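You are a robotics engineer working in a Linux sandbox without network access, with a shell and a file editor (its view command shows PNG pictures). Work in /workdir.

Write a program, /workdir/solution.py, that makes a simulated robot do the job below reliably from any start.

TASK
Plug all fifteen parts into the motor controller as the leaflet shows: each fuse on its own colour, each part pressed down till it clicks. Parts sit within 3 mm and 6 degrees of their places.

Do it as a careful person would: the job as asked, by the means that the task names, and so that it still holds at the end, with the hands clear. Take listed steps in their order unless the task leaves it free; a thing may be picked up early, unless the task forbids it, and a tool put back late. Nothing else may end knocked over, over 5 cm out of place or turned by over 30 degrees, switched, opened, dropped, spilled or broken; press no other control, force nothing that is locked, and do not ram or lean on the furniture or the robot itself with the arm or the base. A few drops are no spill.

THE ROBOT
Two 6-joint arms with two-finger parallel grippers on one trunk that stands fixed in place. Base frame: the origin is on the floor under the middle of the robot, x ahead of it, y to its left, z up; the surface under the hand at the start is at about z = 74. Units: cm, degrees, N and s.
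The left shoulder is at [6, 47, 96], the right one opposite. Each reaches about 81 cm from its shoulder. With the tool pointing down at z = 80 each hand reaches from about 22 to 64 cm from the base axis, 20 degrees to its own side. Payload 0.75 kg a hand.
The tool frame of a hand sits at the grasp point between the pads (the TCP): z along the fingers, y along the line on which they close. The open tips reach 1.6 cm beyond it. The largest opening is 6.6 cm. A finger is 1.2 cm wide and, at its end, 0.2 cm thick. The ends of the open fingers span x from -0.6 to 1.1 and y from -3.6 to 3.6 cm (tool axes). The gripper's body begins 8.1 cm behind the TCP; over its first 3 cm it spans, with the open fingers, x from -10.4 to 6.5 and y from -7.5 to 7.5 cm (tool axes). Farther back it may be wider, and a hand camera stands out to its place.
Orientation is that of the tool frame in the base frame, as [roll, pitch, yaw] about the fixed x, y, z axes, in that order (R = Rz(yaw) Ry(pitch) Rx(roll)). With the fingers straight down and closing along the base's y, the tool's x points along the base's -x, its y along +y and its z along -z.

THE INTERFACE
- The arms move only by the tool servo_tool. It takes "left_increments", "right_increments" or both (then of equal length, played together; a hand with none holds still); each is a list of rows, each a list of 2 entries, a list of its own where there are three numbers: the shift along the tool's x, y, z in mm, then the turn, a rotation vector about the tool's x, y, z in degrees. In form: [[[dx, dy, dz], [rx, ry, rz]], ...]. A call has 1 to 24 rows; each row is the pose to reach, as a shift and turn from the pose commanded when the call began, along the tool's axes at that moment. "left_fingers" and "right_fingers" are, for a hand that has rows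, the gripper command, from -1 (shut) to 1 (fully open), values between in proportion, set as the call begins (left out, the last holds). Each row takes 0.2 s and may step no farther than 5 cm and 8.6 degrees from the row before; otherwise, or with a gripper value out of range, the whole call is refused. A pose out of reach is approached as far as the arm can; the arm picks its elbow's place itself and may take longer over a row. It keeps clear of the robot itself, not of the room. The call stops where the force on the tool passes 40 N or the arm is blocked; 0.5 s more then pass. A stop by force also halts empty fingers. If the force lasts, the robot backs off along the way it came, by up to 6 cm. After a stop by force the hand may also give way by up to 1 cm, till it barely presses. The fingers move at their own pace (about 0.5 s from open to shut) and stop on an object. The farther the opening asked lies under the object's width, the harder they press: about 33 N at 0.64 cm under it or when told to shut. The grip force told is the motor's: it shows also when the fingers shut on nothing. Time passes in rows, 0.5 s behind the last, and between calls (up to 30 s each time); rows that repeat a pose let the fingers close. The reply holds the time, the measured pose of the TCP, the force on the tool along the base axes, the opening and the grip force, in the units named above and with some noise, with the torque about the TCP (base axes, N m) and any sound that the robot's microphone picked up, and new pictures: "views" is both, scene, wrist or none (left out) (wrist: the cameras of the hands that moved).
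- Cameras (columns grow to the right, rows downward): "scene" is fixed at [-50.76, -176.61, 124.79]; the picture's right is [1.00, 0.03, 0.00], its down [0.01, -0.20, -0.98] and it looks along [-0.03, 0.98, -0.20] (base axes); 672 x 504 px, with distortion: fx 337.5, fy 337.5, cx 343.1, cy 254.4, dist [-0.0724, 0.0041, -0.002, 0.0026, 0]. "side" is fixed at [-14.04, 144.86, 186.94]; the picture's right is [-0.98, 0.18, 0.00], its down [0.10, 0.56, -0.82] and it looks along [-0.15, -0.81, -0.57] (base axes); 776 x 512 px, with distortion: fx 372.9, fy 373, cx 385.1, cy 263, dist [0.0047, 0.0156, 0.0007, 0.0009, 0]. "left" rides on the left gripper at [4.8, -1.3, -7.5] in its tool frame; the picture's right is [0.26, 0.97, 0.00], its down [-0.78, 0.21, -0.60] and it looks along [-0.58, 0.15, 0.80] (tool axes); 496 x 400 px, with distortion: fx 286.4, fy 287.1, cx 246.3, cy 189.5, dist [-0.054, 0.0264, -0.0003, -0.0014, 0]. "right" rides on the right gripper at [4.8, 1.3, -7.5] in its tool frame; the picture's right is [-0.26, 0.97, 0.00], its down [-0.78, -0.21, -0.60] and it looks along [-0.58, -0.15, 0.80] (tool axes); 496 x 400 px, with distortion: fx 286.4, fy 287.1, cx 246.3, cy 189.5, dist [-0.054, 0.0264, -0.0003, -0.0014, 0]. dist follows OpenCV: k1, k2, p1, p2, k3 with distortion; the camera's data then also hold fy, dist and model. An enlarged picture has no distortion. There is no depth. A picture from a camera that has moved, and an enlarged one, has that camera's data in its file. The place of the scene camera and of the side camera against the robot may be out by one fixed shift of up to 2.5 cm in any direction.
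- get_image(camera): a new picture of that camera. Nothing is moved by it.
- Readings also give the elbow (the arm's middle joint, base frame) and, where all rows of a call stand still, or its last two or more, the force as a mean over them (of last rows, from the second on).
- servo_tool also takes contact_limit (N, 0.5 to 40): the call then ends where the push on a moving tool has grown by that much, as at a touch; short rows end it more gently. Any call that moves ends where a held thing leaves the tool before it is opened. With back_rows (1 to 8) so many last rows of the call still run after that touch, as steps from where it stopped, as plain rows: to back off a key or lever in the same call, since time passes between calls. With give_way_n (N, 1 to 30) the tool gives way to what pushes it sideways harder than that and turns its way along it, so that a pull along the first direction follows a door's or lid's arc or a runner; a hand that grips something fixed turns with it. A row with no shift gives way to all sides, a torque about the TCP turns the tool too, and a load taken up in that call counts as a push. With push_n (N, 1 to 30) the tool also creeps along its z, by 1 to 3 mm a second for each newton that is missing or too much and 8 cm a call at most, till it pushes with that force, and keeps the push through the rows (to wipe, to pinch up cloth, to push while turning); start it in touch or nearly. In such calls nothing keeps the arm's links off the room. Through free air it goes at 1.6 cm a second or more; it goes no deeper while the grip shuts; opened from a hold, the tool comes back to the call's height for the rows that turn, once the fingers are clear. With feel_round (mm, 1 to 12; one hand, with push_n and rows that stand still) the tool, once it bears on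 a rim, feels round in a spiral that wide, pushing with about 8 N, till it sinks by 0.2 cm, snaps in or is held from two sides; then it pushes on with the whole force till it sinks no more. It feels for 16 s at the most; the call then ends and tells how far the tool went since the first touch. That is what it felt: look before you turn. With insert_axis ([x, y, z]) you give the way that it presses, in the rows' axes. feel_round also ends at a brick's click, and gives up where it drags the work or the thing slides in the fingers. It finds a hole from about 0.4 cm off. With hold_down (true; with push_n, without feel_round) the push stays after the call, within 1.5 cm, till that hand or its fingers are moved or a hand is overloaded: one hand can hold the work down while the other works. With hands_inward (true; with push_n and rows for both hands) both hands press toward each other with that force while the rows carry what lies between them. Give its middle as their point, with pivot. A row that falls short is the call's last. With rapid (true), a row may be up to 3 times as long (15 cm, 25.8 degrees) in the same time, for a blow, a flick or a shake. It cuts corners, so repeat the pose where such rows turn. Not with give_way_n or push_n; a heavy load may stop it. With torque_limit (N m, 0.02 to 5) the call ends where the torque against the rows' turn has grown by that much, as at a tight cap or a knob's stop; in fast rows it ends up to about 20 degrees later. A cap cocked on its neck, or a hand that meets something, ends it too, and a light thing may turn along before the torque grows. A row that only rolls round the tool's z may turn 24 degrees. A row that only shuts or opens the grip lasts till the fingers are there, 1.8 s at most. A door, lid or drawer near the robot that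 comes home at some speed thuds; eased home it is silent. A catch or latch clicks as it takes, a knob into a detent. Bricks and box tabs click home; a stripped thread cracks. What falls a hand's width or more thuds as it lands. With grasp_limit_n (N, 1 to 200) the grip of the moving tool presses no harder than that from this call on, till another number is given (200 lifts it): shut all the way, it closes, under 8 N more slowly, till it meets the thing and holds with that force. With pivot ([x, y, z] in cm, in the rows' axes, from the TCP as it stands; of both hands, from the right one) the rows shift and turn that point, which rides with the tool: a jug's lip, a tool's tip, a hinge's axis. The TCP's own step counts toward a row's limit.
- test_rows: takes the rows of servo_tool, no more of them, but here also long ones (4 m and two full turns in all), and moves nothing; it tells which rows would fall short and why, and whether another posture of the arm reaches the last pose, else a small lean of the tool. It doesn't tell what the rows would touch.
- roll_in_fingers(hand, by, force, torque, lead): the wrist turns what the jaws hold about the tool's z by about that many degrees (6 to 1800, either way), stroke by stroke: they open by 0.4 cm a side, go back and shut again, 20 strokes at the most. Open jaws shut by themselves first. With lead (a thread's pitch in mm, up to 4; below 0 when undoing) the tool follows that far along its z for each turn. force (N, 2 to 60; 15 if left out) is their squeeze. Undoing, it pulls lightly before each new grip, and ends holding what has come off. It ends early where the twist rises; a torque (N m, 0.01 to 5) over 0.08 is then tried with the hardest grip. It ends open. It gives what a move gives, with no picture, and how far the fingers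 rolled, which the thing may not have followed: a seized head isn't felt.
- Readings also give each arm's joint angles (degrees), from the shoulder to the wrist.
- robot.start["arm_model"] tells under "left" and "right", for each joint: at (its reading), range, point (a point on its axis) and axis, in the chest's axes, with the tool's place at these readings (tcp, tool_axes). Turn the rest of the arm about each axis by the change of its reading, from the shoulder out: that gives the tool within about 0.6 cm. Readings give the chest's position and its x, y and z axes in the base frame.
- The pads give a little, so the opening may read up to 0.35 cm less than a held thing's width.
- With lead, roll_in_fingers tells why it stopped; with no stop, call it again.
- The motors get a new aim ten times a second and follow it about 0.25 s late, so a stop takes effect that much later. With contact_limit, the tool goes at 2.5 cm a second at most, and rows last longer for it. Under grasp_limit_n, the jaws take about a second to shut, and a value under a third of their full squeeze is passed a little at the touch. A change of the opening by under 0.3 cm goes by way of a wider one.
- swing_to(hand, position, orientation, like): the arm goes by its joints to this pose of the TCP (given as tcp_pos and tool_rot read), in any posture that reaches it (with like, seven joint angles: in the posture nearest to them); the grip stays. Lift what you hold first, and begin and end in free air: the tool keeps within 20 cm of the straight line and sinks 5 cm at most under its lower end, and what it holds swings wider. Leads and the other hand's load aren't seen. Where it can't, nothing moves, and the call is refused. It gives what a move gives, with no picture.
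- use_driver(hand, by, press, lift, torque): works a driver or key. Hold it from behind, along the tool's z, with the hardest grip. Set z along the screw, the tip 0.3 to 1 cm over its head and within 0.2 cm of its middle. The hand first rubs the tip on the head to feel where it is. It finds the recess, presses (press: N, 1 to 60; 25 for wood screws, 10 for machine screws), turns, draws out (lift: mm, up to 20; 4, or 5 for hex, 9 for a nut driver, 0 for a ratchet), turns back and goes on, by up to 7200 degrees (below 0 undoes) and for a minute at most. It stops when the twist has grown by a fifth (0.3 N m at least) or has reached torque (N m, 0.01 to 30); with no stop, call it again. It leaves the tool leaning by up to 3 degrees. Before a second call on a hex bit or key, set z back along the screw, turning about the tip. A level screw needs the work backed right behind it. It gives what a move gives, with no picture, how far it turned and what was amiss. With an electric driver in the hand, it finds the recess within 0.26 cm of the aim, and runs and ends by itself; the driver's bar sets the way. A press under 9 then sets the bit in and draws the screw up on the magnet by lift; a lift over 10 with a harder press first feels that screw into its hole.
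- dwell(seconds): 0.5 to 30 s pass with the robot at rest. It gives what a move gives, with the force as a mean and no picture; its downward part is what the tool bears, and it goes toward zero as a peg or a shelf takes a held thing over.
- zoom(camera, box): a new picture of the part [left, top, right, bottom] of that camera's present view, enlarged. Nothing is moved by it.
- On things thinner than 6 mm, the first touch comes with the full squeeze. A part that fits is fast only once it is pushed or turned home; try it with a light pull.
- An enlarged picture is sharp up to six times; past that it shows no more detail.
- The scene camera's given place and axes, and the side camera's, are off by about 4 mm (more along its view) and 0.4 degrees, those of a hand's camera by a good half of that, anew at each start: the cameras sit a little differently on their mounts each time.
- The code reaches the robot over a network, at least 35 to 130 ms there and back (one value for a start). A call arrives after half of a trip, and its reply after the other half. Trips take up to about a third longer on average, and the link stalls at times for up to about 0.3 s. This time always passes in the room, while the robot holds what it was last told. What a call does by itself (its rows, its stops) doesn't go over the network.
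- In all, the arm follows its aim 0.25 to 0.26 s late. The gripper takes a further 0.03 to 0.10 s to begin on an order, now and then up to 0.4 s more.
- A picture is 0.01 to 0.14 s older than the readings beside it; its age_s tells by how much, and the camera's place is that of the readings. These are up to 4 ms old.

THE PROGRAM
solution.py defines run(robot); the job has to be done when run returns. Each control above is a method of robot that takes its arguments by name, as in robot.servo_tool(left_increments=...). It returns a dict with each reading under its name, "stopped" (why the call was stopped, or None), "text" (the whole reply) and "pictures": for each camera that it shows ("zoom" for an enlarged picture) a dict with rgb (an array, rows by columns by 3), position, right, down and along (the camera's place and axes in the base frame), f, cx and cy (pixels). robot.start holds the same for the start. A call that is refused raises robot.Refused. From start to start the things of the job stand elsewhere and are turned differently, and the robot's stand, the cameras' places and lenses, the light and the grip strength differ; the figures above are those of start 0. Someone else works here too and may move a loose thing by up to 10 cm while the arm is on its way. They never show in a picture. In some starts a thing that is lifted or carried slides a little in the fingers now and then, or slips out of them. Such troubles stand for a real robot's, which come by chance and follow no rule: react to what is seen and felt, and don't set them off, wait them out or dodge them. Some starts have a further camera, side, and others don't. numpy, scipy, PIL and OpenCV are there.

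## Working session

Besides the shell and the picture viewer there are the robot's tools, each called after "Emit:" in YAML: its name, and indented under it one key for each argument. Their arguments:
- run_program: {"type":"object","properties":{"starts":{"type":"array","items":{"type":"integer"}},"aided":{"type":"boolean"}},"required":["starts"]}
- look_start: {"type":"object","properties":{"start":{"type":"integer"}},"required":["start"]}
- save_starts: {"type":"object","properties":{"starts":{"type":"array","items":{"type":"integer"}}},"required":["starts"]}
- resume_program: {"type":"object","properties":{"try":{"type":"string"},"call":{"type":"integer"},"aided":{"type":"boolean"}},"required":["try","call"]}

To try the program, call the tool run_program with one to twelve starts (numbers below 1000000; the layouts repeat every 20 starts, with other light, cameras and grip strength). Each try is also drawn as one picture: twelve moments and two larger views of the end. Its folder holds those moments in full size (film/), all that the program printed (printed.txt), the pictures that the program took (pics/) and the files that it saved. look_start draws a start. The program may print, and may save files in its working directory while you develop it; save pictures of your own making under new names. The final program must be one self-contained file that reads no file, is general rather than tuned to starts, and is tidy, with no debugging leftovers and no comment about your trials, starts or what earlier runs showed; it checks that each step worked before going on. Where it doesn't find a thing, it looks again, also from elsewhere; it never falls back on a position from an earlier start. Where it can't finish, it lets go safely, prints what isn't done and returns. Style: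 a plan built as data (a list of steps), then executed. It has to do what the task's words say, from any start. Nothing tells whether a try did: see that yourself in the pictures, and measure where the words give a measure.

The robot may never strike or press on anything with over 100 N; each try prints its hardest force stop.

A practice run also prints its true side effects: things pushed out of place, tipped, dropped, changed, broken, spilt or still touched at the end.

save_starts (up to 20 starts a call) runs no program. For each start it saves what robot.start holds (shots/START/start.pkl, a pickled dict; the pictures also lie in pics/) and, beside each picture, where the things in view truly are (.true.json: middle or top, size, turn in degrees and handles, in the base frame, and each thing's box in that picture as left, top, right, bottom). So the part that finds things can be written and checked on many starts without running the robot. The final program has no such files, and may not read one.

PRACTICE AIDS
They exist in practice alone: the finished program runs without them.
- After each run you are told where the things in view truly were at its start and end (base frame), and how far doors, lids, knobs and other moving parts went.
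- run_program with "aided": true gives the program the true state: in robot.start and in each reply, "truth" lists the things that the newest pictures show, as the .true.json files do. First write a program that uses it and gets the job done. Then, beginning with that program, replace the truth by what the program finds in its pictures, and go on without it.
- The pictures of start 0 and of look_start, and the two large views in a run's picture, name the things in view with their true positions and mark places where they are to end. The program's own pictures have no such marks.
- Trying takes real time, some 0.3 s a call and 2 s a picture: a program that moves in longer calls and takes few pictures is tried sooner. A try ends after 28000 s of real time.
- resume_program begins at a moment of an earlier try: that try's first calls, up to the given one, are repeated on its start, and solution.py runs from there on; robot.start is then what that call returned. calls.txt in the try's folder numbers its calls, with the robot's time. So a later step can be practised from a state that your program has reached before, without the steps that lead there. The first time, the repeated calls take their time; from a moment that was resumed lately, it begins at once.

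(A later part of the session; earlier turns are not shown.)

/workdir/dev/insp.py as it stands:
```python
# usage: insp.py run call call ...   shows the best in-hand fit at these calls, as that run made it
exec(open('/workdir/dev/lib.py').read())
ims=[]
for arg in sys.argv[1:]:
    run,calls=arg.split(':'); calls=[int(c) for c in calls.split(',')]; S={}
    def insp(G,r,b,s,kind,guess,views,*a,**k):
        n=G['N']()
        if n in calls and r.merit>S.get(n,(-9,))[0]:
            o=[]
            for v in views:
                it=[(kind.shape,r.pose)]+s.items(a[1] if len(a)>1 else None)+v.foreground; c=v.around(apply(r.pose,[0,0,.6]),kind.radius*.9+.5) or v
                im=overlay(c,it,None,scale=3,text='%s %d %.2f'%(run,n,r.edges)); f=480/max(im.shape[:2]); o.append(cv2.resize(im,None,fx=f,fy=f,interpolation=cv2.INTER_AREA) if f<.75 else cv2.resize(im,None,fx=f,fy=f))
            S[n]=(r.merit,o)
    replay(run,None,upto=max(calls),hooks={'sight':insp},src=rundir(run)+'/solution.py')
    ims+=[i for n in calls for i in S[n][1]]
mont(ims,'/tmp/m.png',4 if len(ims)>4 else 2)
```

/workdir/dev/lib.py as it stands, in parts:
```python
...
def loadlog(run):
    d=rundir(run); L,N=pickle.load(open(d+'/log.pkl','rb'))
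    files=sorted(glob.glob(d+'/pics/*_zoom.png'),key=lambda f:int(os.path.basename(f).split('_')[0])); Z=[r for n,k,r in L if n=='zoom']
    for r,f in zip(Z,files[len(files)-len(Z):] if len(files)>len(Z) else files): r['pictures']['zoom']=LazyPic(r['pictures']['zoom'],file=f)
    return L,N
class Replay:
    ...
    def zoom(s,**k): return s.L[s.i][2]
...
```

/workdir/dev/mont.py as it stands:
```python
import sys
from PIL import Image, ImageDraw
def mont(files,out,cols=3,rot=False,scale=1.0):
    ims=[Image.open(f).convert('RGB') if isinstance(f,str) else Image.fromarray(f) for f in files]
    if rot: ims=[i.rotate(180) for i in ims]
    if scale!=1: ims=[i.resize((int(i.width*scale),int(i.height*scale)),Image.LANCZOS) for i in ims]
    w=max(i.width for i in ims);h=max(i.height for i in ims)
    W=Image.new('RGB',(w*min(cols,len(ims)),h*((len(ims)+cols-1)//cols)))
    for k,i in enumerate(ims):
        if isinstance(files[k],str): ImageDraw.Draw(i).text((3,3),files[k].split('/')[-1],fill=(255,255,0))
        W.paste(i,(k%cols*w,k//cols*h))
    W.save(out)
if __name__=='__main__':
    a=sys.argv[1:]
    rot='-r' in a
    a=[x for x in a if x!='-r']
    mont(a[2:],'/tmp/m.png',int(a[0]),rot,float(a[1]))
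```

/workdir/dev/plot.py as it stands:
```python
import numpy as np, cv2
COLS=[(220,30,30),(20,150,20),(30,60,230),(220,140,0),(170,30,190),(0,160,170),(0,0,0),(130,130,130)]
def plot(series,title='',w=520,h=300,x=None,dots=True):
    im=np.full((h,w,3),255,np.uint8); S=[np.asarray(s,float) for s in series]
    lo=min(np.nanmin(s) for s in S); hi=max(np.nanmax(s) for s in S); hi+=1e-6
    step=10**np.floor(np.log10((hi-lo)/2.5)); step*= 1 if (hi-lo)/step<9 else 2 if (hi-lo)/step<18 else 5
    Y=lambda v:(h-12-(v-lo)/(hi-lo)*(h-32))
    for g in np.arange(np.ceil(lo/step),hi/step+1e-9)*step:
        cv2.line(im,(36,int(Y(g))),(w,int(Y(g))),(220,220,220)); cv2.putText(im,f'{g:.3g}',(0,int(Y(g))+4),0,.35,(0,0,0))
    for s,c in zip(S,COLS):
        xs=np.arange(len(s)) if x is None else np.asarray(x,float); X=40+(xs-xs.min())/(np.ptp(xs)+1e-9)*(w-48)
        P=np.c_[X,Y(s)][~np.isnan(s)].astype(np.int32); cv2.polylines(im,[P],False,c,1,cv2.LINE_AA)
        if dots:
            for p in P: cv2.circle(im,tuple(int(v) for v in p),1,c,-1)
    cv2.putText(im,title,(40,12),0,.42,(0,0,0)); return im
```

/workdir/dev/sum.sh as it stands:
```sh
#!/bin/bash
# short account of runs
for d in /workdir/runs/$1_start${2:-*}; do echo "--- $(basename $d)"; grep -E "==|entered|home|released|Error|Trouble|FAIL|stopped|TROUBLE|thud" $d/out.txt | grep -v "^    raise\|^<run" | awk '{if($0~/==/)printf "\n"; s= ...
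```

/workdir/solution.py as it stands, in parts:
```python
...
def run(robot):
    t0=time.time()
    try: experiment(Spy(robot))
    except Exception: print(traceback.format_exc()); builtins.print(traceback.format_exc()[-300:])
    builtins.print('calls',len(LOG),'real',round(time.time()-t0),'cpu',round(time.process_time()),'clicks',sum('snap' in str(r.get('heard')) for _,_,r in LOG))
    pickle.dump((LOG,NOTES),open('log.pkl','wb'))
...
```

Emit:
run_program:
  starts: [9,10,11,12]

```text
start 9: the program ran to its end; ended at 207 s after 217 calls; force stops 0; side effects: none; picture: runs/021_start9/film.png
truly, at the start (base frame, cm): processor module middle [49.0, -24.3, 76.1], turned -90.0 degrees; display module middle [63.0, 24.5, 76.2], turned -90.0 degrees; driver module middle [56.0, 26.9, 76.4], turned -90.0 degrees; driver module middle [56.0, 21.6, 76.4], turned -90.0 degrees; driver module middle [56.0, 16.3, 76.4], turned -90.0 degrees; terminal plug middle [63.0, -17.3, 76.5], turned -90.0 degrees; terminal plug middle [63.0, -22.6, 76.5], turned -90.0 degrees; terminal plug middle [63.0, -27.9, 76.5], turned -90.0 degrees; plug-in relay middle [49.0, 25.0, 77.3], turned -90.0 degrees; plug-in relay middle [49.0, 17.5, 77.3], turned -90.0 degrees; red fuse middle [56.0, -22.6, 76.2], turned -90.0 degrees; blue fuse middle [56.0, -27.9, 76.2], turned -90.0 degrees; yellow fuse middle [56.0, -17.3, 76.2], turned -90.0 degrees; encoder knob middle [63.0, 17.0, 76.8], turned -90.0 degrees; encoder knob middle [49.0, -17.3, 76.8], turned -90.0 degrees; black patch lead middle [44.8, -44.3, 74.3]
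truly, at the end (base frame, cm): processor module middle [49.0, -24.3, 76.1], turned -90.0 degrees; display module middle [63.0, 24.5, 76.2], turned -90.0 degrees; driver module middle [56.0, 26.9, 76.4], turned -90.0 degrees; driver module middle [56.0, 21.6, 76.4], turned -90.0 degrees; driver module middle [56.0, 16.3, 76.4], turned -90.0 degrees; terminal plug middle [63.0, -17.3, 76.5], turned -90.0 degrees; terminal plug middle [63.0, -27.9, 76.5], turned -90.0 degrees; plug-in relay middle [49.0, 25.0, 77.3], turned -90.0 degrees; plug-in relay middle [49.0, 17.5, 77.3], turned -90.0 degrees; red fuse middle [55.0, -4.2, 77.5], turned -91.0 degrees; yellow fuse middle [54.9, -11.0, 77.6], turned -91.0 degrees; encoder knob middle [49.6, -5.5, 78.1], turned -92.0 degrees; encoder knob middle [49.5, -10.3, 78.1], turned -93.0 degrees; controller main board middle [54.7, -0.6, 76.7], turned -91.0 degrees; controller kit board middle [56.0, -0.5, 75.0], turned -90.0 degrees; black patch plug middle [54.9, -39.8, 74.6], turned -90.0 degrees
calls 218 real 463 cpu 20 clicks 5

start 10: the program ran to its end; ended at 220 s after 143 calls; force stops 0; side effects: ctl driver1 is still touched; picture: runs/021_start10/film.png
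truly, at the start (base frame, cm): processor module middle [49.0, -24.2, 76.1], turned -90.0 degrees; display module middle [63.0, 24.5, 76.2], turned -90.0 degrees; driver module middle [56.0, 26.9, 76.4], turned -90.0 degrees; driver module middle [56.0, 16.3, 76.4], turned -90.0 degrees; plug-in relay middle [49.0, 25.0, 77.3], turned -90.0 degrees; plug-in relay middle [49.0, 17.5, 77.3], turned -90.0 degrees; encoder knob middle [63.0, 17.0, 76.8], turned -90.0 degrees; red patch lead middle [44.9, -58.8, 74.3]; cup carrier middle [52.5, 59.5, 76.9], turned -90.0 degrees; red patch plug middle [54.9, -63.3, 74.6], turned -90.0 degrees; cup practice board middle [56.0, 61.0, 75.5], turned -90.0 degrees; small black lid middle [47.5, 44.7, 75.8], turned -90.0 degrees; carrier handle middle [66.5, 59.5, 81.1], turned -90.0 degrees; black patch lead middle [44.9, -44.3, 74.3]; black patch plug middle [54.9, -48.8, 74.6], turned -90.0 degrees; small black lid middle [59.0, 45.0, 75.8], turned -90.0 degrees
truly, at the end (base frame, cm): processor module middle [49.0, -24.2, 76.1], turned -90.0 degrees; display module middle [63.0, 24.5, 76.2], turned -90.0 degrees; driver module middle [55.3, 8.7, 77.7], turned -89.0 degrees; driver module middle [55.7, 4.0, 79.2], turned -92.0 degrees; driver module middle [56.0, 16.3, 76.4], turned -90.0 degrees; plug-in relay middle [49.0, 25.0, 77.3], turned -90.0 degrees; plug-in relay middle [49.0, 17.5, 77.3], turned -90.0 degrees; encoder knob middle [63.0, 17.0, 76.8], turned -90.0 degrees; controller main board middle [55.0, -0.5, 76.7], turned -90.0 degrees; controller kit board middle [56.0, -0.5, 75.0], turned -90.0 degrees; controller leaflet middle [82.9, -2.4, 87.3], turned -90.0 degrees; small black lid middle [58.5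, 35.6, 75.8], turned -90.0 degrees; black patch plug middle [54.9, -39.8, 74.6], turned -90.0 degrees; small black lid middle [46.8, 35.4, 75.8], turned -90.0 degrees; black patch lead middle [44.9, -44.3, 74.3]; black patch plug middle [54.9, -48.8, 74.6], turned -90.0 degrees
~~~^^^^^^
  File "solution.py", line 1436, in plug_in
    self.insert(grasp.hand, socket)
    ~~~~~~~~~~~^^^^^^^^^^^^^^^^^^^^
  File "solution.py", line 1394, in insert
    raise Trouble(f"the {part.kind.name} does not go into {socket.name}")
<run_path>.Trouble: the driver does not go into DRIVER 2

calls 144 real 422 cpu 16 clicks 1

start 11: the program ran to its end; ended at 214 s after 182 calls; force stops 0; side effects: none; picture: runs/021_start11/film.png
truly, at the start (base frame, cm): processor module middle [49.0, -24.3, 76.1], turned -90.0 degrees; display module middle [63.0, 24.5, 76.2], turned -90.0 degrees; terminal plug middle [63.0, -17.3, 76.5], turned -90.0 degrees; terminal plug middle [63.0, -22.6, 76.5], turned -90.0 degrees; terminal plug middle [63.0, -27.9, 76.5], turned -90.0 degrees; plug-in relay middle [49.0, 25.0, 77.3], turned -90.0 degrees; plug-in relay middle [49.0, 17.5, 77.3], turned -90.0 degrees; red fuse middle [56.0, -22.6, 76.2], turned -90.0 degrees; blue fuse middle [56.0, -27.9, 76.2], turned -90.0 degrees; yellow fuse middle [56.0, -17.3, 76.2], turned -90.0 degrees; encoder knob middle [49.0, -17.3, 76.8], turned -90.0 degrees; cup carrier middle [52.5, 59.5, 76.9], turned -90.0 degrees; cup practice board middle [56.0, 61.0, 75.5], turned -90.0 degrees; small black lid middle [47.5, 44.7, 75.8], turned -90.0 degrees; carrier handle middle [66.5, 59.5, 81.1], turned -90.0 degrees; controller main board middle [55.0, -0.5, 76.7], turned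 -90.0 degrees
truly, at the end (base frame, cm): processor module middle [49.0, -24.3, 76.1], turned -90.0 degrees; display module middle [63.0, 24.5, 76.2], turned -90.0 degrees; terminal plug middle [60.5, 8.7, 77.9], turned -90.0 degrees; terminal plug middle [60.5, 4.5, 77.8], turned -91.0 degrees; terminal plug middle [60.5, 0.3, 77.8], turned -90.0 degrees; plug-in relay middle [49.0, 25.0, 77.3], turned -90.0 degrees; plug-in relay middle [49.0, 17.5, 77.3], turned -90.0 degrees; encoder knob middle [63.0, 17.0, 76.8], turned -90.0 degrees; controller main board middle [54.9, -0.5, 76.7], turned -90.0 degrees; controller kit board middle [56.0, -0.5, 75.0], turned -90.0 degrees; controller leaflet middle [83.3, -0.1, 87.3], turned -89.0 degrees; small black lid middle [58.5, 35.6, 75.8], turned -90.0 degrees; small black lid middle [46.8, 35.4, 75.8], turned -90.0 degrees; small black lid middle [59.0, 45.0, 75.8], turned -90.0 degrees; small black lid middle [47.5, 44.7, 75.8], turned -90.0 degrees; black patch plug middle [54.9, -39.8, 74.6], turned -90.0 degrees
calls 183 real 412 cpu 19 clicks 3

start 12: the program ran to its end; ended at 75 s after 56 calls; force stops 0; side effects: none; picture: runs/021_start12/film.png
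truly, at the start (base frame, cm): processor module middle [49.0, -24.3, 76.1], turned -90.0 degrees; display module middle [63.0, 24.5, 76.2], turned -90.0 degrees; terminal plug middle [63.0, -17.3, 76.5], turned -90.0 degrees; terminal plug middle [63.0, -22.6, 76.5], turned -90.0 degrees; terminal plug middle [63.0, -27.9, 76.5], turned -90.0 degrees; plug-in relay middle [49.0, 25.0, 77.3], turned -90.0 degrees; plug-in relay middle [49.0, 17.5, 77.3], turned -90.0 degrees; red fuse middle [56.0, -22.6, 76.2], turned -90.0 degrees; blue fuse middle [56.0, -27.9, 76.2], turned -90.0 degrees; yellow fuse middle [56.0, -17.3, 76.2], turned -90.0 degrees; encoder knob middle [49.0, -17.3, 76.8], turned -90.0 degrees; cup carrier middle [52.5, 59.5, 76.9], turned -90.0 degrees; cup practice board middle [56.0, 61.0, 75.5], turned -90.0 degrees; carrier handle middle [66.5, 59.5, 81.1], turned -90.0 degrees; small black lid middle [47.5, 44.7, 75.8], turned -90.0 degrees; black patch lead middle [44.8, -44.3, 74.3]
truly, at the end (base frame, cm): processor module middle [49.0, -24.3, 76.1], turned -90.0 degrees; display module middle [63.0, 24.5, 76.2], turned -90.0 degrees; driver module middle [56.0, 26.9, 76.4], turned -90.0 degrees; driver module middle [56.0, 21.6, 76.4], turned -90.0 degrees; plug-in relay middle [44.0, 2.2, 76.0], turned 0.0 degrees; plug-in relay middle [49.0, 17.5, 77.3], turned -90.0 degrees; controller main board middle [55.0, -0.5, 76.7], turned -90.0 degrees; controller kit board middle [56.0, -0.5, 75.0], turned -90.0 degrees; small black lid middle [46.8, 35.4, 75.8], turned -90.0 degrees; small black lid middle [58.5, 35.6, 75.8], turned -90.0 degrees; small black lid middle [47.5, 44.7, 75.8], turned -90.0 degrees; small black lid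 middle [59.0, 45.0, 75.8], turned -90.0 degrees; cup carrier middle [52.5, 59.5, 76.9], turned -90.0 degrees; cup practice board middle [56.0, 61.0, 75.5], turned -90.0 degrees; controller leaflet middle [83.4, 0.9, 87.3], turned -90.0 degrees; black patch plug middle [54.9, -39.8, 74.6], turned -90.0 degrees
                                     ~~~~~~~~~^^^^^^
  File "solution.py", line 1434, in plug_in
    self.pick(grasp, part)
    ~~~~~~~~~^^^^^^^^^^^^^
  File "solution.py", line 1317, in pick
    raise Trouble(f"the {kind.name} is not where it was")
<run_path>.Trouble: the relay is not where it was

calls 57 real 123 cpu 9 clicks 0
```

```bash
cd /workdir; dev/sum.sh 021; sed -n '/==/,$p' runs/021_start12/out.txt | cut -c1-200 | head -42
```

```text
--- 021_start10

30 == DRIVER 1 t 42.8 left 0 25 [0.96 27.43 -1.17] -> [0.2 9.2 0.06] 0; 51 entered True mm [0.4 0.1 -1.5] rot [-0.1 -1.1 -0.1]; 61 home True mm [-0.4 0.5 1.5] rot [0.1 -1.2 -0. ] 12.6; 66 released 0.40 [0.23 9.21 0.19 -0.19 -1.12 -0.36]; 
66 == DRIVER 2 t 73.5 left 0 30 [1. 22.13 -1.17] -> [0.2 5. 0.06] 0; 85 entered False mm [9.9 -0.2 83.4] rot [-5.6 -4.8 -0.3]; 91 entered False mm [8.3 -1. 70.4] rot [-4.4 -3.8 -0.1]; 96 entered False mm [10.5 -1.8 72.6] rot [-4.6 -3.9 -0.3]; 102 entered False mm [8.5 -1.2 69.4] rot [-4.6 -3.8 -0.3]; 114 entered False mm [10.6 0.3 77. ] rot [-5. -4.3 -0.3]; 119 entered False mm [8.1 -2. 69.3] rot [-4.6 -3.8 -0.2]; 125 entered False mm [10.3 -1.2 74.8] rot [-5. -4.3 -0.3]; 131 entered False mm [8.8 -3.5 70. ] rot [-4.7 -3.8 -0.4]; 137 entered False mm [11.9 -1.9 85.6] rot [-5.6 -5. -0.1]; 142 entered False mm [8. -2.1 65.2] rot [-4.5 -3.8 -0.1]; 
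--- 021_start11

30 == MOTOR 1 t 44.8 right 0 30 [8.04 -16.82 -1.17] -> [-11. 0. -1.42] 0; 50 released 0.72 [-10.81 0.07 -1.36 0.86 -0.55 0.55]; 
50 == MOTOR 1 t 69.6 left 0 40 [-10.81 0.07 -1.36] -> [5.6 9.2 0.06] 0; 69 entered True mm [0.1 -0.5 -1. ] rot [0.1 -0.7 -0.4]; 79 home True mm [-0.9 0.6 1.7] rot [0.7 -0. 0.5] 12.0; 84 released 0.43 [5.64 9.27 0.22 1.48 -2.49 -0.24]; 
84 == MOTOR 2 t 105.4 right 0 30 [8.04 -22.13 -1.17] -> [-11. 0. -1.42] 0; 108 released 0.71 [-10.91 -0.01 -1.37 0.8 -0.66 0.88]; 
108 == MOTOR 2 t 139.1 left 0 45 [-10.91 -0.01 -1.37] -> [5.6 5. 0.06] 0; 127 entered True mm [0.1 0.9 -1. ] rot [-0.4 -3.7 0.8]; 140 home True mm [0.6 1.3 1.3] rot [-0.2 -4. 0.6] 15.4; 145 released 0.40 [5.65 5.08 0.18 1.29 -4.15 -0.33]; 
145 == MOTOR 3 t 176.7 right 30 50 [8.04 -27.44 -1.17] -> [5.6 0.8 0.06] 0; 167 entered True mm [0.1 1. -0.9] rot [1.2 -2. -0.9]; 177 home True mm [-0.9 0.1 1.7] rot [0.6 -1.7 -1.1] 17.3; 182 released 0.39 [5.64 0.76 0.21 0.56 -5.33 -0.4 ]; 
--- 021_start12

30 == RELAY 1 t 41.0 left 180 25 [-5.97 25.48 -1.19] -> [-11. 0. -1.42] 90; 53 released -0.84 [-11.5 -0.57 -1.87 -4.86 3.11 86.09]; 
53 == RELAY 1 t 68.3 right 0 45 [-11.5 -0.57 -1.87] -> [5.6 -4.4 0.06] 0; 
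--- 021_start9

30 == 10 A t 41.7 right 0 35 [1. -22.13 -1.17] -> [0.4 -3.6 0.06] 0; 57 entered True mm [0. 0.6 -2.1] rot [-0.7 -0.4 1.6]; 67 home True mm [-0.4 0.5 0.8] rot [-0.1 -0.2 0.4] 13.4; 72 released 0.52 [0.33 -3.56 0.12 1.27 0.6 0.15]; 
72 == 15 A t 75.6 right 0 25 [0.96 -27.42 -1.17] -> [0.4 -7. 0.06] 0; 88 entered False mm [-4.5 -1.6 -5. ] rot [-0.4 0.6 -0. ]; 96 entered True mm [-0.4 0.4 -1.1] rot [3.3 -0.2 0.4]; 106 home True mm [-0.5 0.6 1.3] rot [2.2 -0.5 1.1] 13.5; 111 released -0.12 [0.3 -7.02 0.19 -1.17 1.25 -2.81]; 
111 == 20 A t 110.9 right 0 25 [1.06 -16.85 -1.17] -> [0.4 -10.4 0.06] 0; 131 entered True mm [-0.1 0.4 -1.5] rot [2.1 0.6 -1.2]; 141 home True mm [-0.8 0.4 1.7] rot [1.9 0.5 -1.5] 12.6; 146 released 0.22 [0.3 -10.47 0.21 -2.53 1. -1.88]; 
146 == SPEED t 141.3 left 315 35 [8.06 17.52 -0.42] -> [-5. -5. 0.92] 0; 165 entered True mm [-0.6 0.1 -5.4] rot [0.9 0.9 -0.8]; 172 home True mm [-0.7 0.3 -0.5] rot [1.4 1.1 -2. ] 8.7; 177 released 0.66 [-4.99 -4.99 0.87 -0.04 -0.57 -2.17]; 
177 == TORQUE t 170.8 right 0 25 [-6. -16.84 -0.41] -> [-5. -9.8 0.92] 0; 189 reg l 0.44 167 [-0.01 0.06 0.02 0.07 -0. -0.33] REG-FAILED; 189 reg l 0.45 169 [-0. 0. 0. 0. -0. -0.] REG-FAILED; 192 reg l 0.41 187 [-0. 0. 0. 0. -0. -0.] REG-FAILED; 192 reg l 0.41 186 [-0. 0. 0. 0. -0. -0.] REG-FAILED; 196 reg l 0.41 160 [-0. 0. 0. 0. -0. -0.] REG-FAILED; 196 reg l 0.41 160 [-0. 0. 0. 0. -0. -0.] REG-FAILED; 199 reg l 0.42 175 [-0. 0. 0. 0. -0. -0.] REG-FAILED; 199 reg l 0.42 175 [-0. 0. 0. 0. -0. -0.] REG-FAILED; 202 reg l 0.43 170 [-0. 0. 0. 0. -0. -0.] REG-FAILED; 202 reg l 0.43 170 [-0. 0. 0. 0. -0. -0.] REG-FAILED; 202 entered True mm [-0.4 0.1 -3.3] rot [-1.4 0.3 -6.9]; 205 reg l 0.41 169 [-0. 0. 0. 0. -0. -0.] REG-FAILED; 205 reg l 0.41 169 [-0. 0. 0. 0. -0. -0.]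 REG-FAILED; 208 reg l 0.37 168 [-0. 0. 0. 0. -0. -0.] REG-FAILED; 208 reg l 0.37 168 [-0. 0. 0. 0. -0. -0.] REG-FAILED; 212 home True mm [0.5 -0.4 -0.8] rot [0.7 -6.4 -0.8] 13.2; 217 reg l 0.41 183 [-0. 0. 0.02 -0.06 0.05 -0. ] REG-FAILED; 217 released 0.42 [-4.79 -9.75 0.72 3.15 -1.07 4.85]; 
30 == RELAY 1 t 41.0 left 180 25 [-5.97 25.48 -1.19] -> [-11.     0.    -1.42] 90
31   move l [-6.19 25.45  4.25] miss [-0.11 -0.04 -0.02  0.09  0.04 -0.14] F [2.5, -1.4, 4.5] op 4.3 0.0
32   reg l 0.98 87 [ 0.05  0.07 -0.04 -0.81  0.56  0.17] 
32   sight relay 0.86 2.7 228 at [-5.88 25.58 -1.25 -0.12 -2.74  0.19] by [ 0.08  0.1  -0.06  0.17 -1.04  0.14]
33   move l [-6.12 25.62  2.48] miss [-0.08  0.03 -0.03  0.08  0.33  0.05] F [3.0, 0.1, 5.5] op 4.3 0.0
34   reg l 0.95 73 [-0.09  0.07 -0.06 -0.51  0.15  0.36] 
34   sight relay 0.93 1.8 266 at [-5.96 25.64 -1.31 -0.42 -2.7   0.4 ] by [-0.07  0.06 -0.06 -0.3   0.04  0.2 ]
35   move l [-6.13 25.67  1.59] miss [-0.01  0.   -0.06  0.1  -0.09  0.07] F [2.9, 0.0, 4.1] op 4.3 0.0
36   press l 1.5 {'opening': 0} went [-0.03 -0.04 -0.07 -0.15  0.05 -0.15] F [-1.4, -0.7, 0.2] op 2.6 31.9
37   move l [-6.27 25.72  2.58] miss [-0.11  0.09 -0.04  0.23  0.34 -0.04] F [8.9, -3.8, -7.5] op 2.6 31.9 held [-6.08 25.71 -0.26 -0.2  -2.36  0.36]
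38   move l [-11.14  -0.04   2.48] miss [-0.14  0.02 -0.14  0.25  0.22 -0.21] F [2.9, -1.6, 4.0] op 2.58 32.2 held [-11.15   0.03  -0.36   0.37  -0.02  89.79]
39   move r [-15.66 -13.81   6.28] miss [-0.18 -0.22 -0.26 -0.37  0.34 -0.06] F [-4.2, -3.8, 4.0] op 6.6 0.1
41   reg l 0.87 225 [-0.1  -0.08 -0.04  0.61  0.16 -0.1 ] 
41   reg r 0.77 274 [ 0.1   0.2  -0.2  -0.08 -0.45 -0.1 ] 
41   sight relay 0.57 2.8 825 at [-11.27   0.08  -0.68   0.84  -0.55  89.64] by [ 0.01  0.06 -0.13 -0.07 -0.27 -0.08]
41  > seen mm [-2.3 -1.6  7.4] rot [ 0.9  0.2 -0.4] slip [ 1.   0.1  0.9 -0.2 -0.1  0.2]
42   move l [-11.21  -0.01   2.05] miss [-0.09 -0.04 -0.05  0.42  0.19 -0.12] F [14.6, -15.7, -6.0] op 2.58 32.0 held [-11.23   0.14  -0.92   0.48  -0.18  89.88]
44   reg l 0.88 217 [ 0.02 -0.01 -0.05  0.07 -0.16  0.03] 
44   reg r 0.79 241 [-0.    0.09 -0.02 -0.11 -0.07 -0.08] 
44   sight relay 0.59 2.8 803 at [-11.22  -0.05  -0.98  -3.17   3.59  89.86] by [-0.02 -0.18 -0.01 -4.8   0.24 -0.01]
44  > seen mm [-0.9 -2.   4.4] rot [-4.3  0.3 -0.1] slip [-1.6 -0.2  0.9  0.2 -4.8 -0.1]
45   move l [-11.2   -0.07   2.  ] miss [-0.09 -0.04 -0.1  -0.18 -0.01 -0.08] F [-13.5, 13.8, 2.8] op 2.58 32.6 held [-11.21   0.11  -0.97  -0.15   0.14  89.92]
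47   reg l 0.86 219 [-0.04 -0.01  0.02  0.19 -0.03  0.04] 
47   reg r 0.80 246 [-0.01  0.02  0.   -0.05 -0.08 -0.06] 
47   sight relay 0.56 2.8 807 at [-11.25   0.12  -0.93  -0.09   0.39  89.87] by [-0.    0.01  0.03 -0.31  0.23 -0.08]
47  > seen mm [-2.5 -1.2  4.9] rot [-0.3  0.2 -0.1] slip [ 0.  -0.  -0.3  0.2 -0.3 -0. ]
48   move l [-10.99  -0.3    1.48] miss [ 0.01 -0.08  0.21 -0.04  0.25  0.2 ] F [-9.4, 12.0, 7.3] op 2.58 32.0 held [-11.    -0.09  -1.46   0.17   0.23  90.2 ]
49   press l 1.0 {} went [-0.   -0.02  0.01  0.09 -0.11  0.05] F [2.5, -1.9, -1.0] op 2.58 31.9 held [-11.    -0.1   -1.45   0.15   0.07  90.25]
50   press l 0 {'opening': 4.18} went [-0.02  0.02 -0.05  0.02  0.01  0.02] F [3.8, -4.5, -1.7] op 4.17 0.0
51   move l [-10.93  -0.26   3.81] miss [ 0.08  0.04 -0.13  0.27 -0.11  0.07] F [3.8, -2.8, -8.3] op 4.17 0.1
52   reg l 0.78 384 [-0.    0.06  0.03 -0.23 -0.   -0.15] 
53   reg r 0.79 481 [ 0.03 -0.15  0.04  0.28  0.35  0.12] 
53   sight relay 0.07 10.9 757 at [-11.5   -0.57  -1.87  -4.86   3.11  86.09] by [-0.5  -0.47 -0.42 -5.18 -1.27 -4.09]
53  released -0.84 [-11.5   -0.57  -1.87  -4.86   3.11  86.09]
53 == RELAY 1 t 68.3 right 0 45 [-11.5   -0.57  -1.87] -> [ 5.6  -4.4   0.06] 0
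54   move l [-12.08  25.97   9.07] miss [-0.08 -0.03  0.07  0.13 -0.13  0.09] F [11.0, -5.9, -4.3] op 4.17 0.1
55   move r [-11.82  -0.67   4.13] miss [-0.24 -0.16 -0.31 -0.46  0.28  0.29] F [-4.5, -5.1, 4.5] op 4.3 0.1
56   reg r 0.74 337 [-0.15 -0.18  0.08 -0.22  0.4   0.03] 
56   sight relay 0.23 10.4 202 at [-11.47  -0.71  -1.86  -4.87   3.25  85.92] by [ 0.03 -0.14  0.01 -0.09  0.08 -0.18]
Traceback (most recent call last):
  File "solution.py", line 1494, in run
    try: experiment(Spy(robot))
```

```bash
cd /workdir && sed -n '/== DRIVER 2/,$p' runs/021_start10/out.txt | cut -c1-190 | head -44 | grep -v "reg\|sight"; python3 - <<'EOF'
exec(open('/workdir/dev/lib.py').read())
L,_=loadlog('021/12'); ims=[L[i][2]['pictures']['zoom']['rgb'][::-1,::-1] for i in (46,47,52,53)]
L,_=loadlog('021/9'); ims+=[L[i][2]['pictures']['zoom']['rgb'][::-1,::-1] for i in (110,111,216,217)]
mont(ims,'/tmp/m.png',4)
EOF
```

```text
66 == DRIVER 2 t 73.5 left 0 30 [ 1.   22.13 -1.17] -> [0.2  5.   0.06] 0
67   move r [-11.86 -25.88   8.91] miss [ 0.14  0.12 -0.09  0.05 -0.01 -0.08] F [8.8, 4.1, -4.4] op 6.6 0.1
68   move l [ 0.76 22.36  3.9 ] miss [-0.03  0.23  0.   -0.    0.08 -0.02] F [0.3, 0.1, 4.6] op 3.6 0.1
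70   move l [ 0.63 22.22  2.05] miss [-0.12  0.06  0.    0.    0.09 -0.11] F [1.7, -1.5, 3.4] op 3.6 0.0
72   move l [ 0.7  22.14  1.6 ] miss [-0.02 -0.02  0.36  0.27  0.22 -0.31] F [-10.7, 5.3, 11.2] op 3.63 1.1
73   move l [ 0.82 22.05  1.59] miss [ 0.1  -0.1   0.2   0.04 -0.05 -0.49] F [0.8, -1.2, 5.5] op 3.6 0.3
74   move l [ 0.82 22.06  1.59] miss [ 0.1  -0.09  0.2   0.08 -0.08 -0.57] F [2.8, -2.6, 7.6] op 3.6 0.1
75   move l [ 0.82 22.06  1.58] miss [ 0.09 -0.1   0.19  0.19 -0.19 -0.76] F [5.0, -4.7, 7.1] op 3.6 0.1
76   press l 1.5 {'opening': 0} went [0.06 0.19 0.04 0.17 0.12 0.16] F [-6.0, 3.2, 0.4] op 2.01 21.8
77   move l [ 1.06 22.15  3.23] miss [ 0.19 -0.11  0.51 -0.15 -0.33  0.06] F [6.3, -3.2, -7.5] op 2.01 22.3 held [ 1.16 22.13  0.44 -0.52 -1.15  0.11]
78   move l [0.06 5.14 4.54] miss [-0.1   0.15 -0.31  0.11  0.26 -0.43] F [-4.3, 4.3, 3.7] op 2.01 22.7 held [ 0.09  5.15  1.75  0.11  0.26 -0.43]
79   move r [-4.32 -8.87  8.92] miss [-0.08  0.01  0.07  0.06 -0.06  0.18] F [-12.0, -7.5, 1.5] op 6.6 0.0
81  > seen mm [-2.2  0.8  8.1] rot [-2.9 -0.3  4.7] slip [-1.4 -1.1 -2.5  0.5 -0.6 -5.7]
82   move l [0.04 5.14 3.85] miss [-0.    0.05 -0.06  0.03  0.24  0.12] F [-14.5, 16.4, 2.6] op 2.01 21.9 held [0.04 5.18 1.35 0.03 0.24 0.12]
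84  > seen mm [-1.4 -0.1  5.4] rot [-8.  -2.8 -4.1] slip [-0.8 -0.6 -0.1  8.7 -4.  -0.3]
85   move l [ 0.77  4.24 11.66] miss [ 0.56 -0.5   8.46 -5.56 -4.83 -0.29] F [-6.6, 7.9, 2.3] op 2.01 22.3 held [ 0.91  4.31  9.2  -5.56 -4.83 -0.29]
85  entered False mm [ 9.9 -0.2 83.4] rot [-5.6 -4.8 -0.3]
86   move l [0.92 4.27 4.28] miss [ 0.15  0.03  0.56  0.03 -0.51 -0.02] F [-7.7, 5.9, 4.1] op 2.01 22.1 held [ 1.08  4.34  1.82 -5.53 -5.34 -0.34]
87   move l [ 0.48  4.36 11.07] miss [ 0.36 -0.46  7.22 -4.74 -4.11  0.13] F [-2.6, 3.0, -0.2] op 2.01 21.5 held [ 0.58  4.47  8.61 -4.74 -4.11  0.13]
89  > seen mm [ 7.1 -1.9 77. ] rot [-4.5 -4.2  0.9] slip [-0.1  0.1  0.4 -0.5  0.3 -0.6]
91   move l [ 0.61  4.23 10.38] miss [ 0.44 -0.5   7.15 -4.38 -3.8  -0.06] F [0.4, 0.5, -4.8] op 2.01 21.6 held [ 0.75  4.37  7.9  -4.38 -3.8  -0.06]
```

View /tmp/m.png

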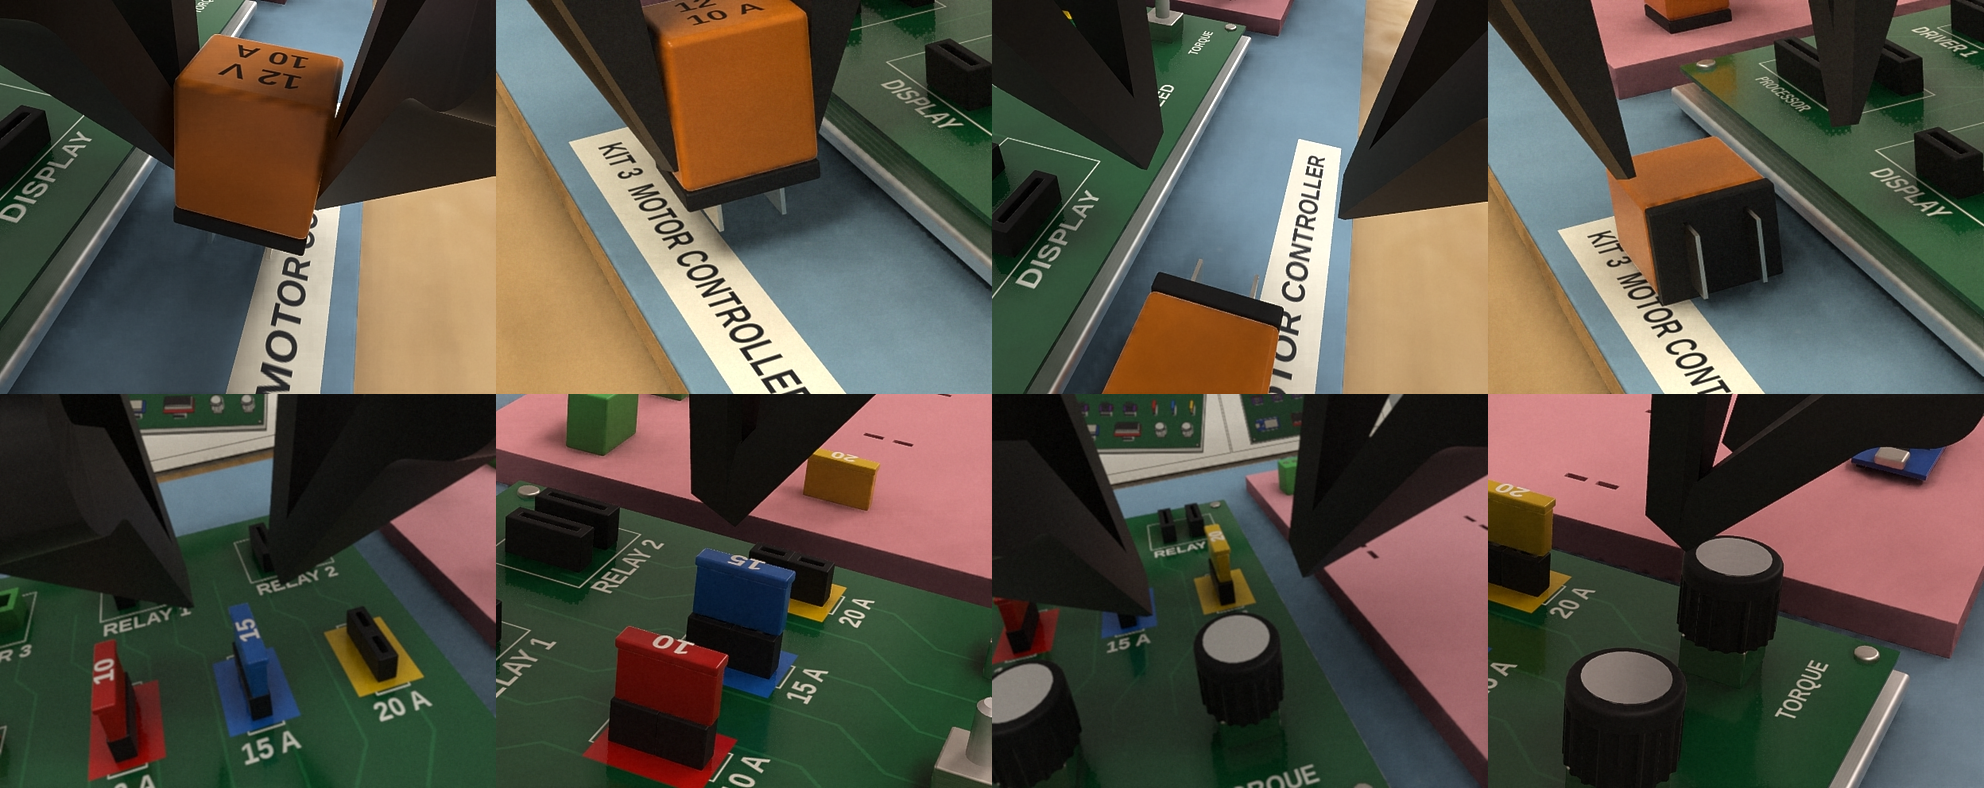

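```bash
cd /workdir && grep -E "^(69|71|81|84|89) " runs/021_start10/out.txt | cut -c1-170; python3 dev/insp.py 021/10:44,81,84,89
```

```text
69   reg l 0.98 60 [-0.03  0.01 -0.    0.44 -0.03  0.43] 
69   sight driver 0.56 1.2 246 at [ 0.97 22.16 -1.17 -0.22 -0.38  0.05] by [-0.03  0.02  0.   -0.24 -0.27  0.1 ]
71   reg l 0.97 42 [-0.02 -0.04  0.02  0.   -0.03  0.01] 
71   sight driver 0.50 1.7 345 at [ 0.96 22.14 -1.17 -0.36 -0.82  0.06] by [-0.01 -0.01  0.   -0.15 -0.45  0.  ]
81   reg l 0.78 947 [-0.01  0.01 -0.01  0.01 -0.03 -0.01] 
81   reg r 0.79 1120 [ 0.09  0.04  0.    0.08 -0.16  0.09] 
81   sight driver 0.29 6.0 688 at [0.14 5.52 1.39 2.9  4.21 5.25] by [0.05 0.2  0.   2.56 3.89 5.29]
81   sight driver 0.35 5.0 713 at [ 0.1   5.2   1.67 -2.95 -0.38  3.47] by [ 0.01 -0.12  0.28 -3.3  -0.69  3.5 ]
81   sight driver 0.35 4.9 693 at [ 0.09  5.21  1.67 -2.92 -0.3   4.71] by [  0.28  -0.12   0.26  -2.95 -10.6    4.9 ]
81   sight driver 0.32 4.8 649 at [ 0.04  5.28  1.79 -2.57 -3.43 10.28] by [-0.33 -0.04  0.38 -3.68  6.23 10.14]
81   sight driver 0.19 6.5 921 at [-1.25  5.18  1.97 -0.5  23.78 -1.94] by [-0.73 -0.15  0.46 -1.46  1.49 -1.84]
81   sight driver 0.30 5.9 807 at [ -0.28   4.98   2.19  -6.01 -15.87 -10.62] by [ -0.99  -0.33   0.69  -4.03   5.77 -11.32]
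81  > seen mm [-2.2  0.8  8.1] rot [-2.9 -0.3  4.7] slip [-1.4 -1.1 -2.5  0.5 -0.6 -5.7]
84   reg l 0.79 894 [-0.   -0.02  0.01  0.   -0.01 -0.02] 
84   reg r 0.78 1145 [-0.04 -0.06 -0.03 -0.06  0.04 -0.09] 
84   sight driver 0.35 6.1 647 at [ 0.08  5.17  1.52  1.16 -8.65 -1.22] by [ 0.04  0.01  0.16  1.14 -8.88 -1.33]
84   sight driver 0.36 6.0 648 at [ 0.07  5.18  1.52  1.56 -8.31 -0.31] by [ 0.03  0.02  0.16  1.54 -8.55 -0.42]
84   sight driver 0.37 5.7 647 at [ 0.06  5.15  1.31 -0.47  1.2  -2.56] by [ 0.3  -0.04 -0.08 -1.66 -8.95 -3.23]
84   sight driver 0.36 5.4 615 at [ 0.02  5.2   1.45 -2.15 -2.59  3.41] by [-0.3   0.07  0.07 -1.54  7.15  3.76]
84   sight driver 0.30 6.1 688 at [-0.13  5.22  1.11 -0.61 15.07  6.13] by [ 0.44  0.01 -0.37 -1.65 -7.12  4.93]
84   sight driver 0.60 4.5 726 at [ 0.09  5.09  1.4  -8.01 -2.77 -4.14] by [-0.56 -0.01 -0.07 -5.16 18.82 -4.26]
84  > seen mm [-1.4 -0.1  5.4] rot [-8.  -2.8 -4.1] slip [-0.8 -0.6 -0.1  8.7 -4.  -0.3]
89   reg l 0.86 569 [-0.03 -0.11 -0.03  0.02 -0.31  0.04] 
89   reg r 0.00 0 [-0.   -0.    0.    0.01  0.01  0.  ] 
89   sight driver 0.64 4.7 694 at [ 0.59  4.38  8.56 -4.54 -4.2   0.94] by [ 0.03  0.02 -0.02  0.14  0.25  0.79]
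89  > seen mm [ 7.1 -1.9 77. ] rot [-4.5 -4.2  0.9] slip [-0.1  0.1  0.4 -0.5  0.3 -0.6]
021/10 end
```

View /tmp/m.png

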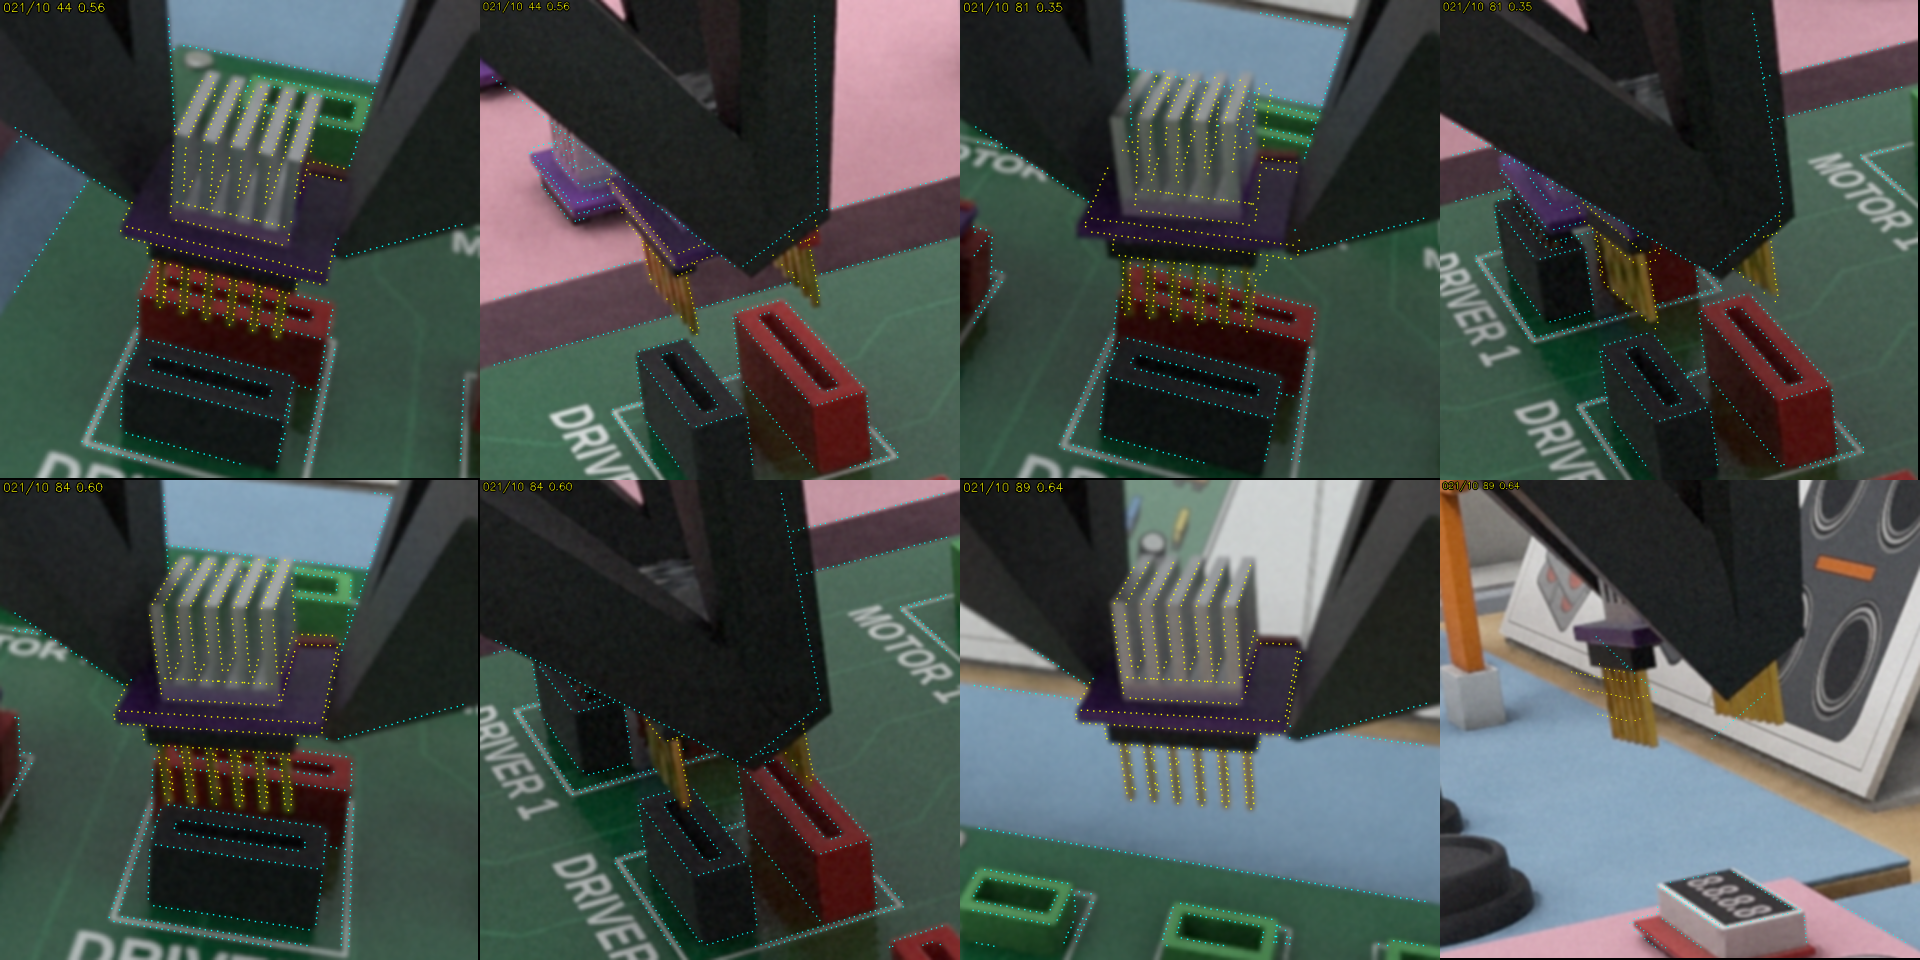

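```bash
cd /workdir && sed -n 45,53p runs/021_start12/calls.txt | cut -c1-100; cat > dev/mkreplay.py <<'EOF'
# usage: mkreplay.py run first last zoomcall   -> solution.py that repeats these calls with a picture after each
exec(open('/workdir/dev/lib.py').read())
L,_=loadlog(sys.argv[1]); a,b,z=map(int,sys.argv[2:5])
open('/workdir/solution.py','w').write('C=%r\nZ=%r\ndef run(robot):\n    for n,k in C:\n        getattr(robot,n)(**k); robot.zoom(**Z)\n'%([(n,k) for n,k,r in L[a:b+1] if n!='zoom'],L[z][1]))
EOF
python3 dev/mkreplay.py 021/12 48 51 53
```

```text
45 63.2 s servo_tool
46 63.2 s zoom
47 63.3 s zoom
48 65.0 s servo_tool
49 66.0 s servo_tool
50 66.9 s servo_tool
51 68.3 s servo_tool
52 68.3 s zoom
53 68.5 s zoom
```

Emit:
resume_program:
  try: "021_start12"
  call: 47

```text
start 12: the program ran to its end; ended at 68 s after 8 calls; force stops 0; side effects: none; picture: runs/022_start12/film.png
truly, at the start (base frame, cm): processor module middle [49.0, -24.3, 76.1], turned -90.0 degrees; display module middle [63.0, 24.5, 76.2], turned -90.0 degrees; terminal plug middle [63.0, -17.3, 76.5], turned -90.0 degrees; terminal plug middle [63.0, -22.6, 76.5], turned -90.0 degrees; terminal plug middle [63.0, -27.9, 76.5], turned -90.0 degrees; plug-in relay middle [49.0, 25.0, 77.3], turned -90.0 degrees; plug-in relay middle [49.0, 17.5, 77.3], turned -90.0 degrees; red fuse middle [56.0, -22.6, 76.2], turned -90.0 degrees; blue fuse middle [56.0, -27.9, 76.2], turned -90.0 degrees; yellow fuse middle [56.0, -17.3, 76.2], turned -90.0 degrees; encoder knob middle [49.0, -17.3, 76.8], turned -90.0 degrees; cup carrier middle [52.5, 59.5, 76.9], turned -90.0 degrees; cup practice board middle [56.0, 61.0, 75.5], turned -90.0 degrees; carrier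 handle middle [66.5, 59.5, 81.1], turned -90.0 degrees; small black lid middle [47.5, 44.7, 75.8], turned -90.0 degrees; black patch lead middle [44.8, -44.3, 74.3]
truly, at the end (base frame, cm): processor module middle [49.0, -24.3, 76.1], turned -90.0 degrees; display module middle [63.0, 24.5, 76.2], turned -90.0 degrees; driver module middle [56.0, 26.9, 76.4], turned -90.0 degrees; driver module middle [56.0, 16.3, 76.4], turned -90.0 degrees; plug-in relay middle [43.9, 2.3, 76.0], turned 0.0 degrees; plug-in relay middle [49.0, 17.5, 77.3], turned -90.0 degrees; encoder knob middle [63.0, 17.0, 76.8], turned -90.0 degrees; encoder knob middle [49.0, -17.3, 76.8], turned -90.0 degrees; controller main board middle [55.0, -0.5, 76.7], turned -90.0 degrees; controller kit board middle [56.0, -0.5, 75.0], turned -90.0 degrees; black patch plug middle [54.9, -39.8, 74.6], turned -90.0 degrees; black patch lead middle [44.8, -44.3, 74.3]; small black lid middle [46.8, 35.4, 75.8], turned -90.0 degrees; controller leaflet middle [83.4, 0.9, 87.3], turned -90.0 degrees; black patch plug middle [54.9, -48.8, 74.6], turned -90.0 degrees; small black lid middle [58.5, 35.6, 75.8], turned -90.0 degrees
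```

```bash
cd /workdir && ls runs/022_start12/pics | tail -6; python3 - <<'EOF'
exec(open('/workdir/dev/lib.py').read())
F=sorted(glob.glob('runs/022_start12/pics/*zoom.png'))[-4:]
mont([np.array(Image.open(f).convert('RGB'))[::-1,::-1] for f in F],'/tmp/m.png',4)
EOF
```

```text
062_zoom.json
062_zoom.png
064_zoom.json
064_zoom.png
067_zoom.json
067_zoom.png
```

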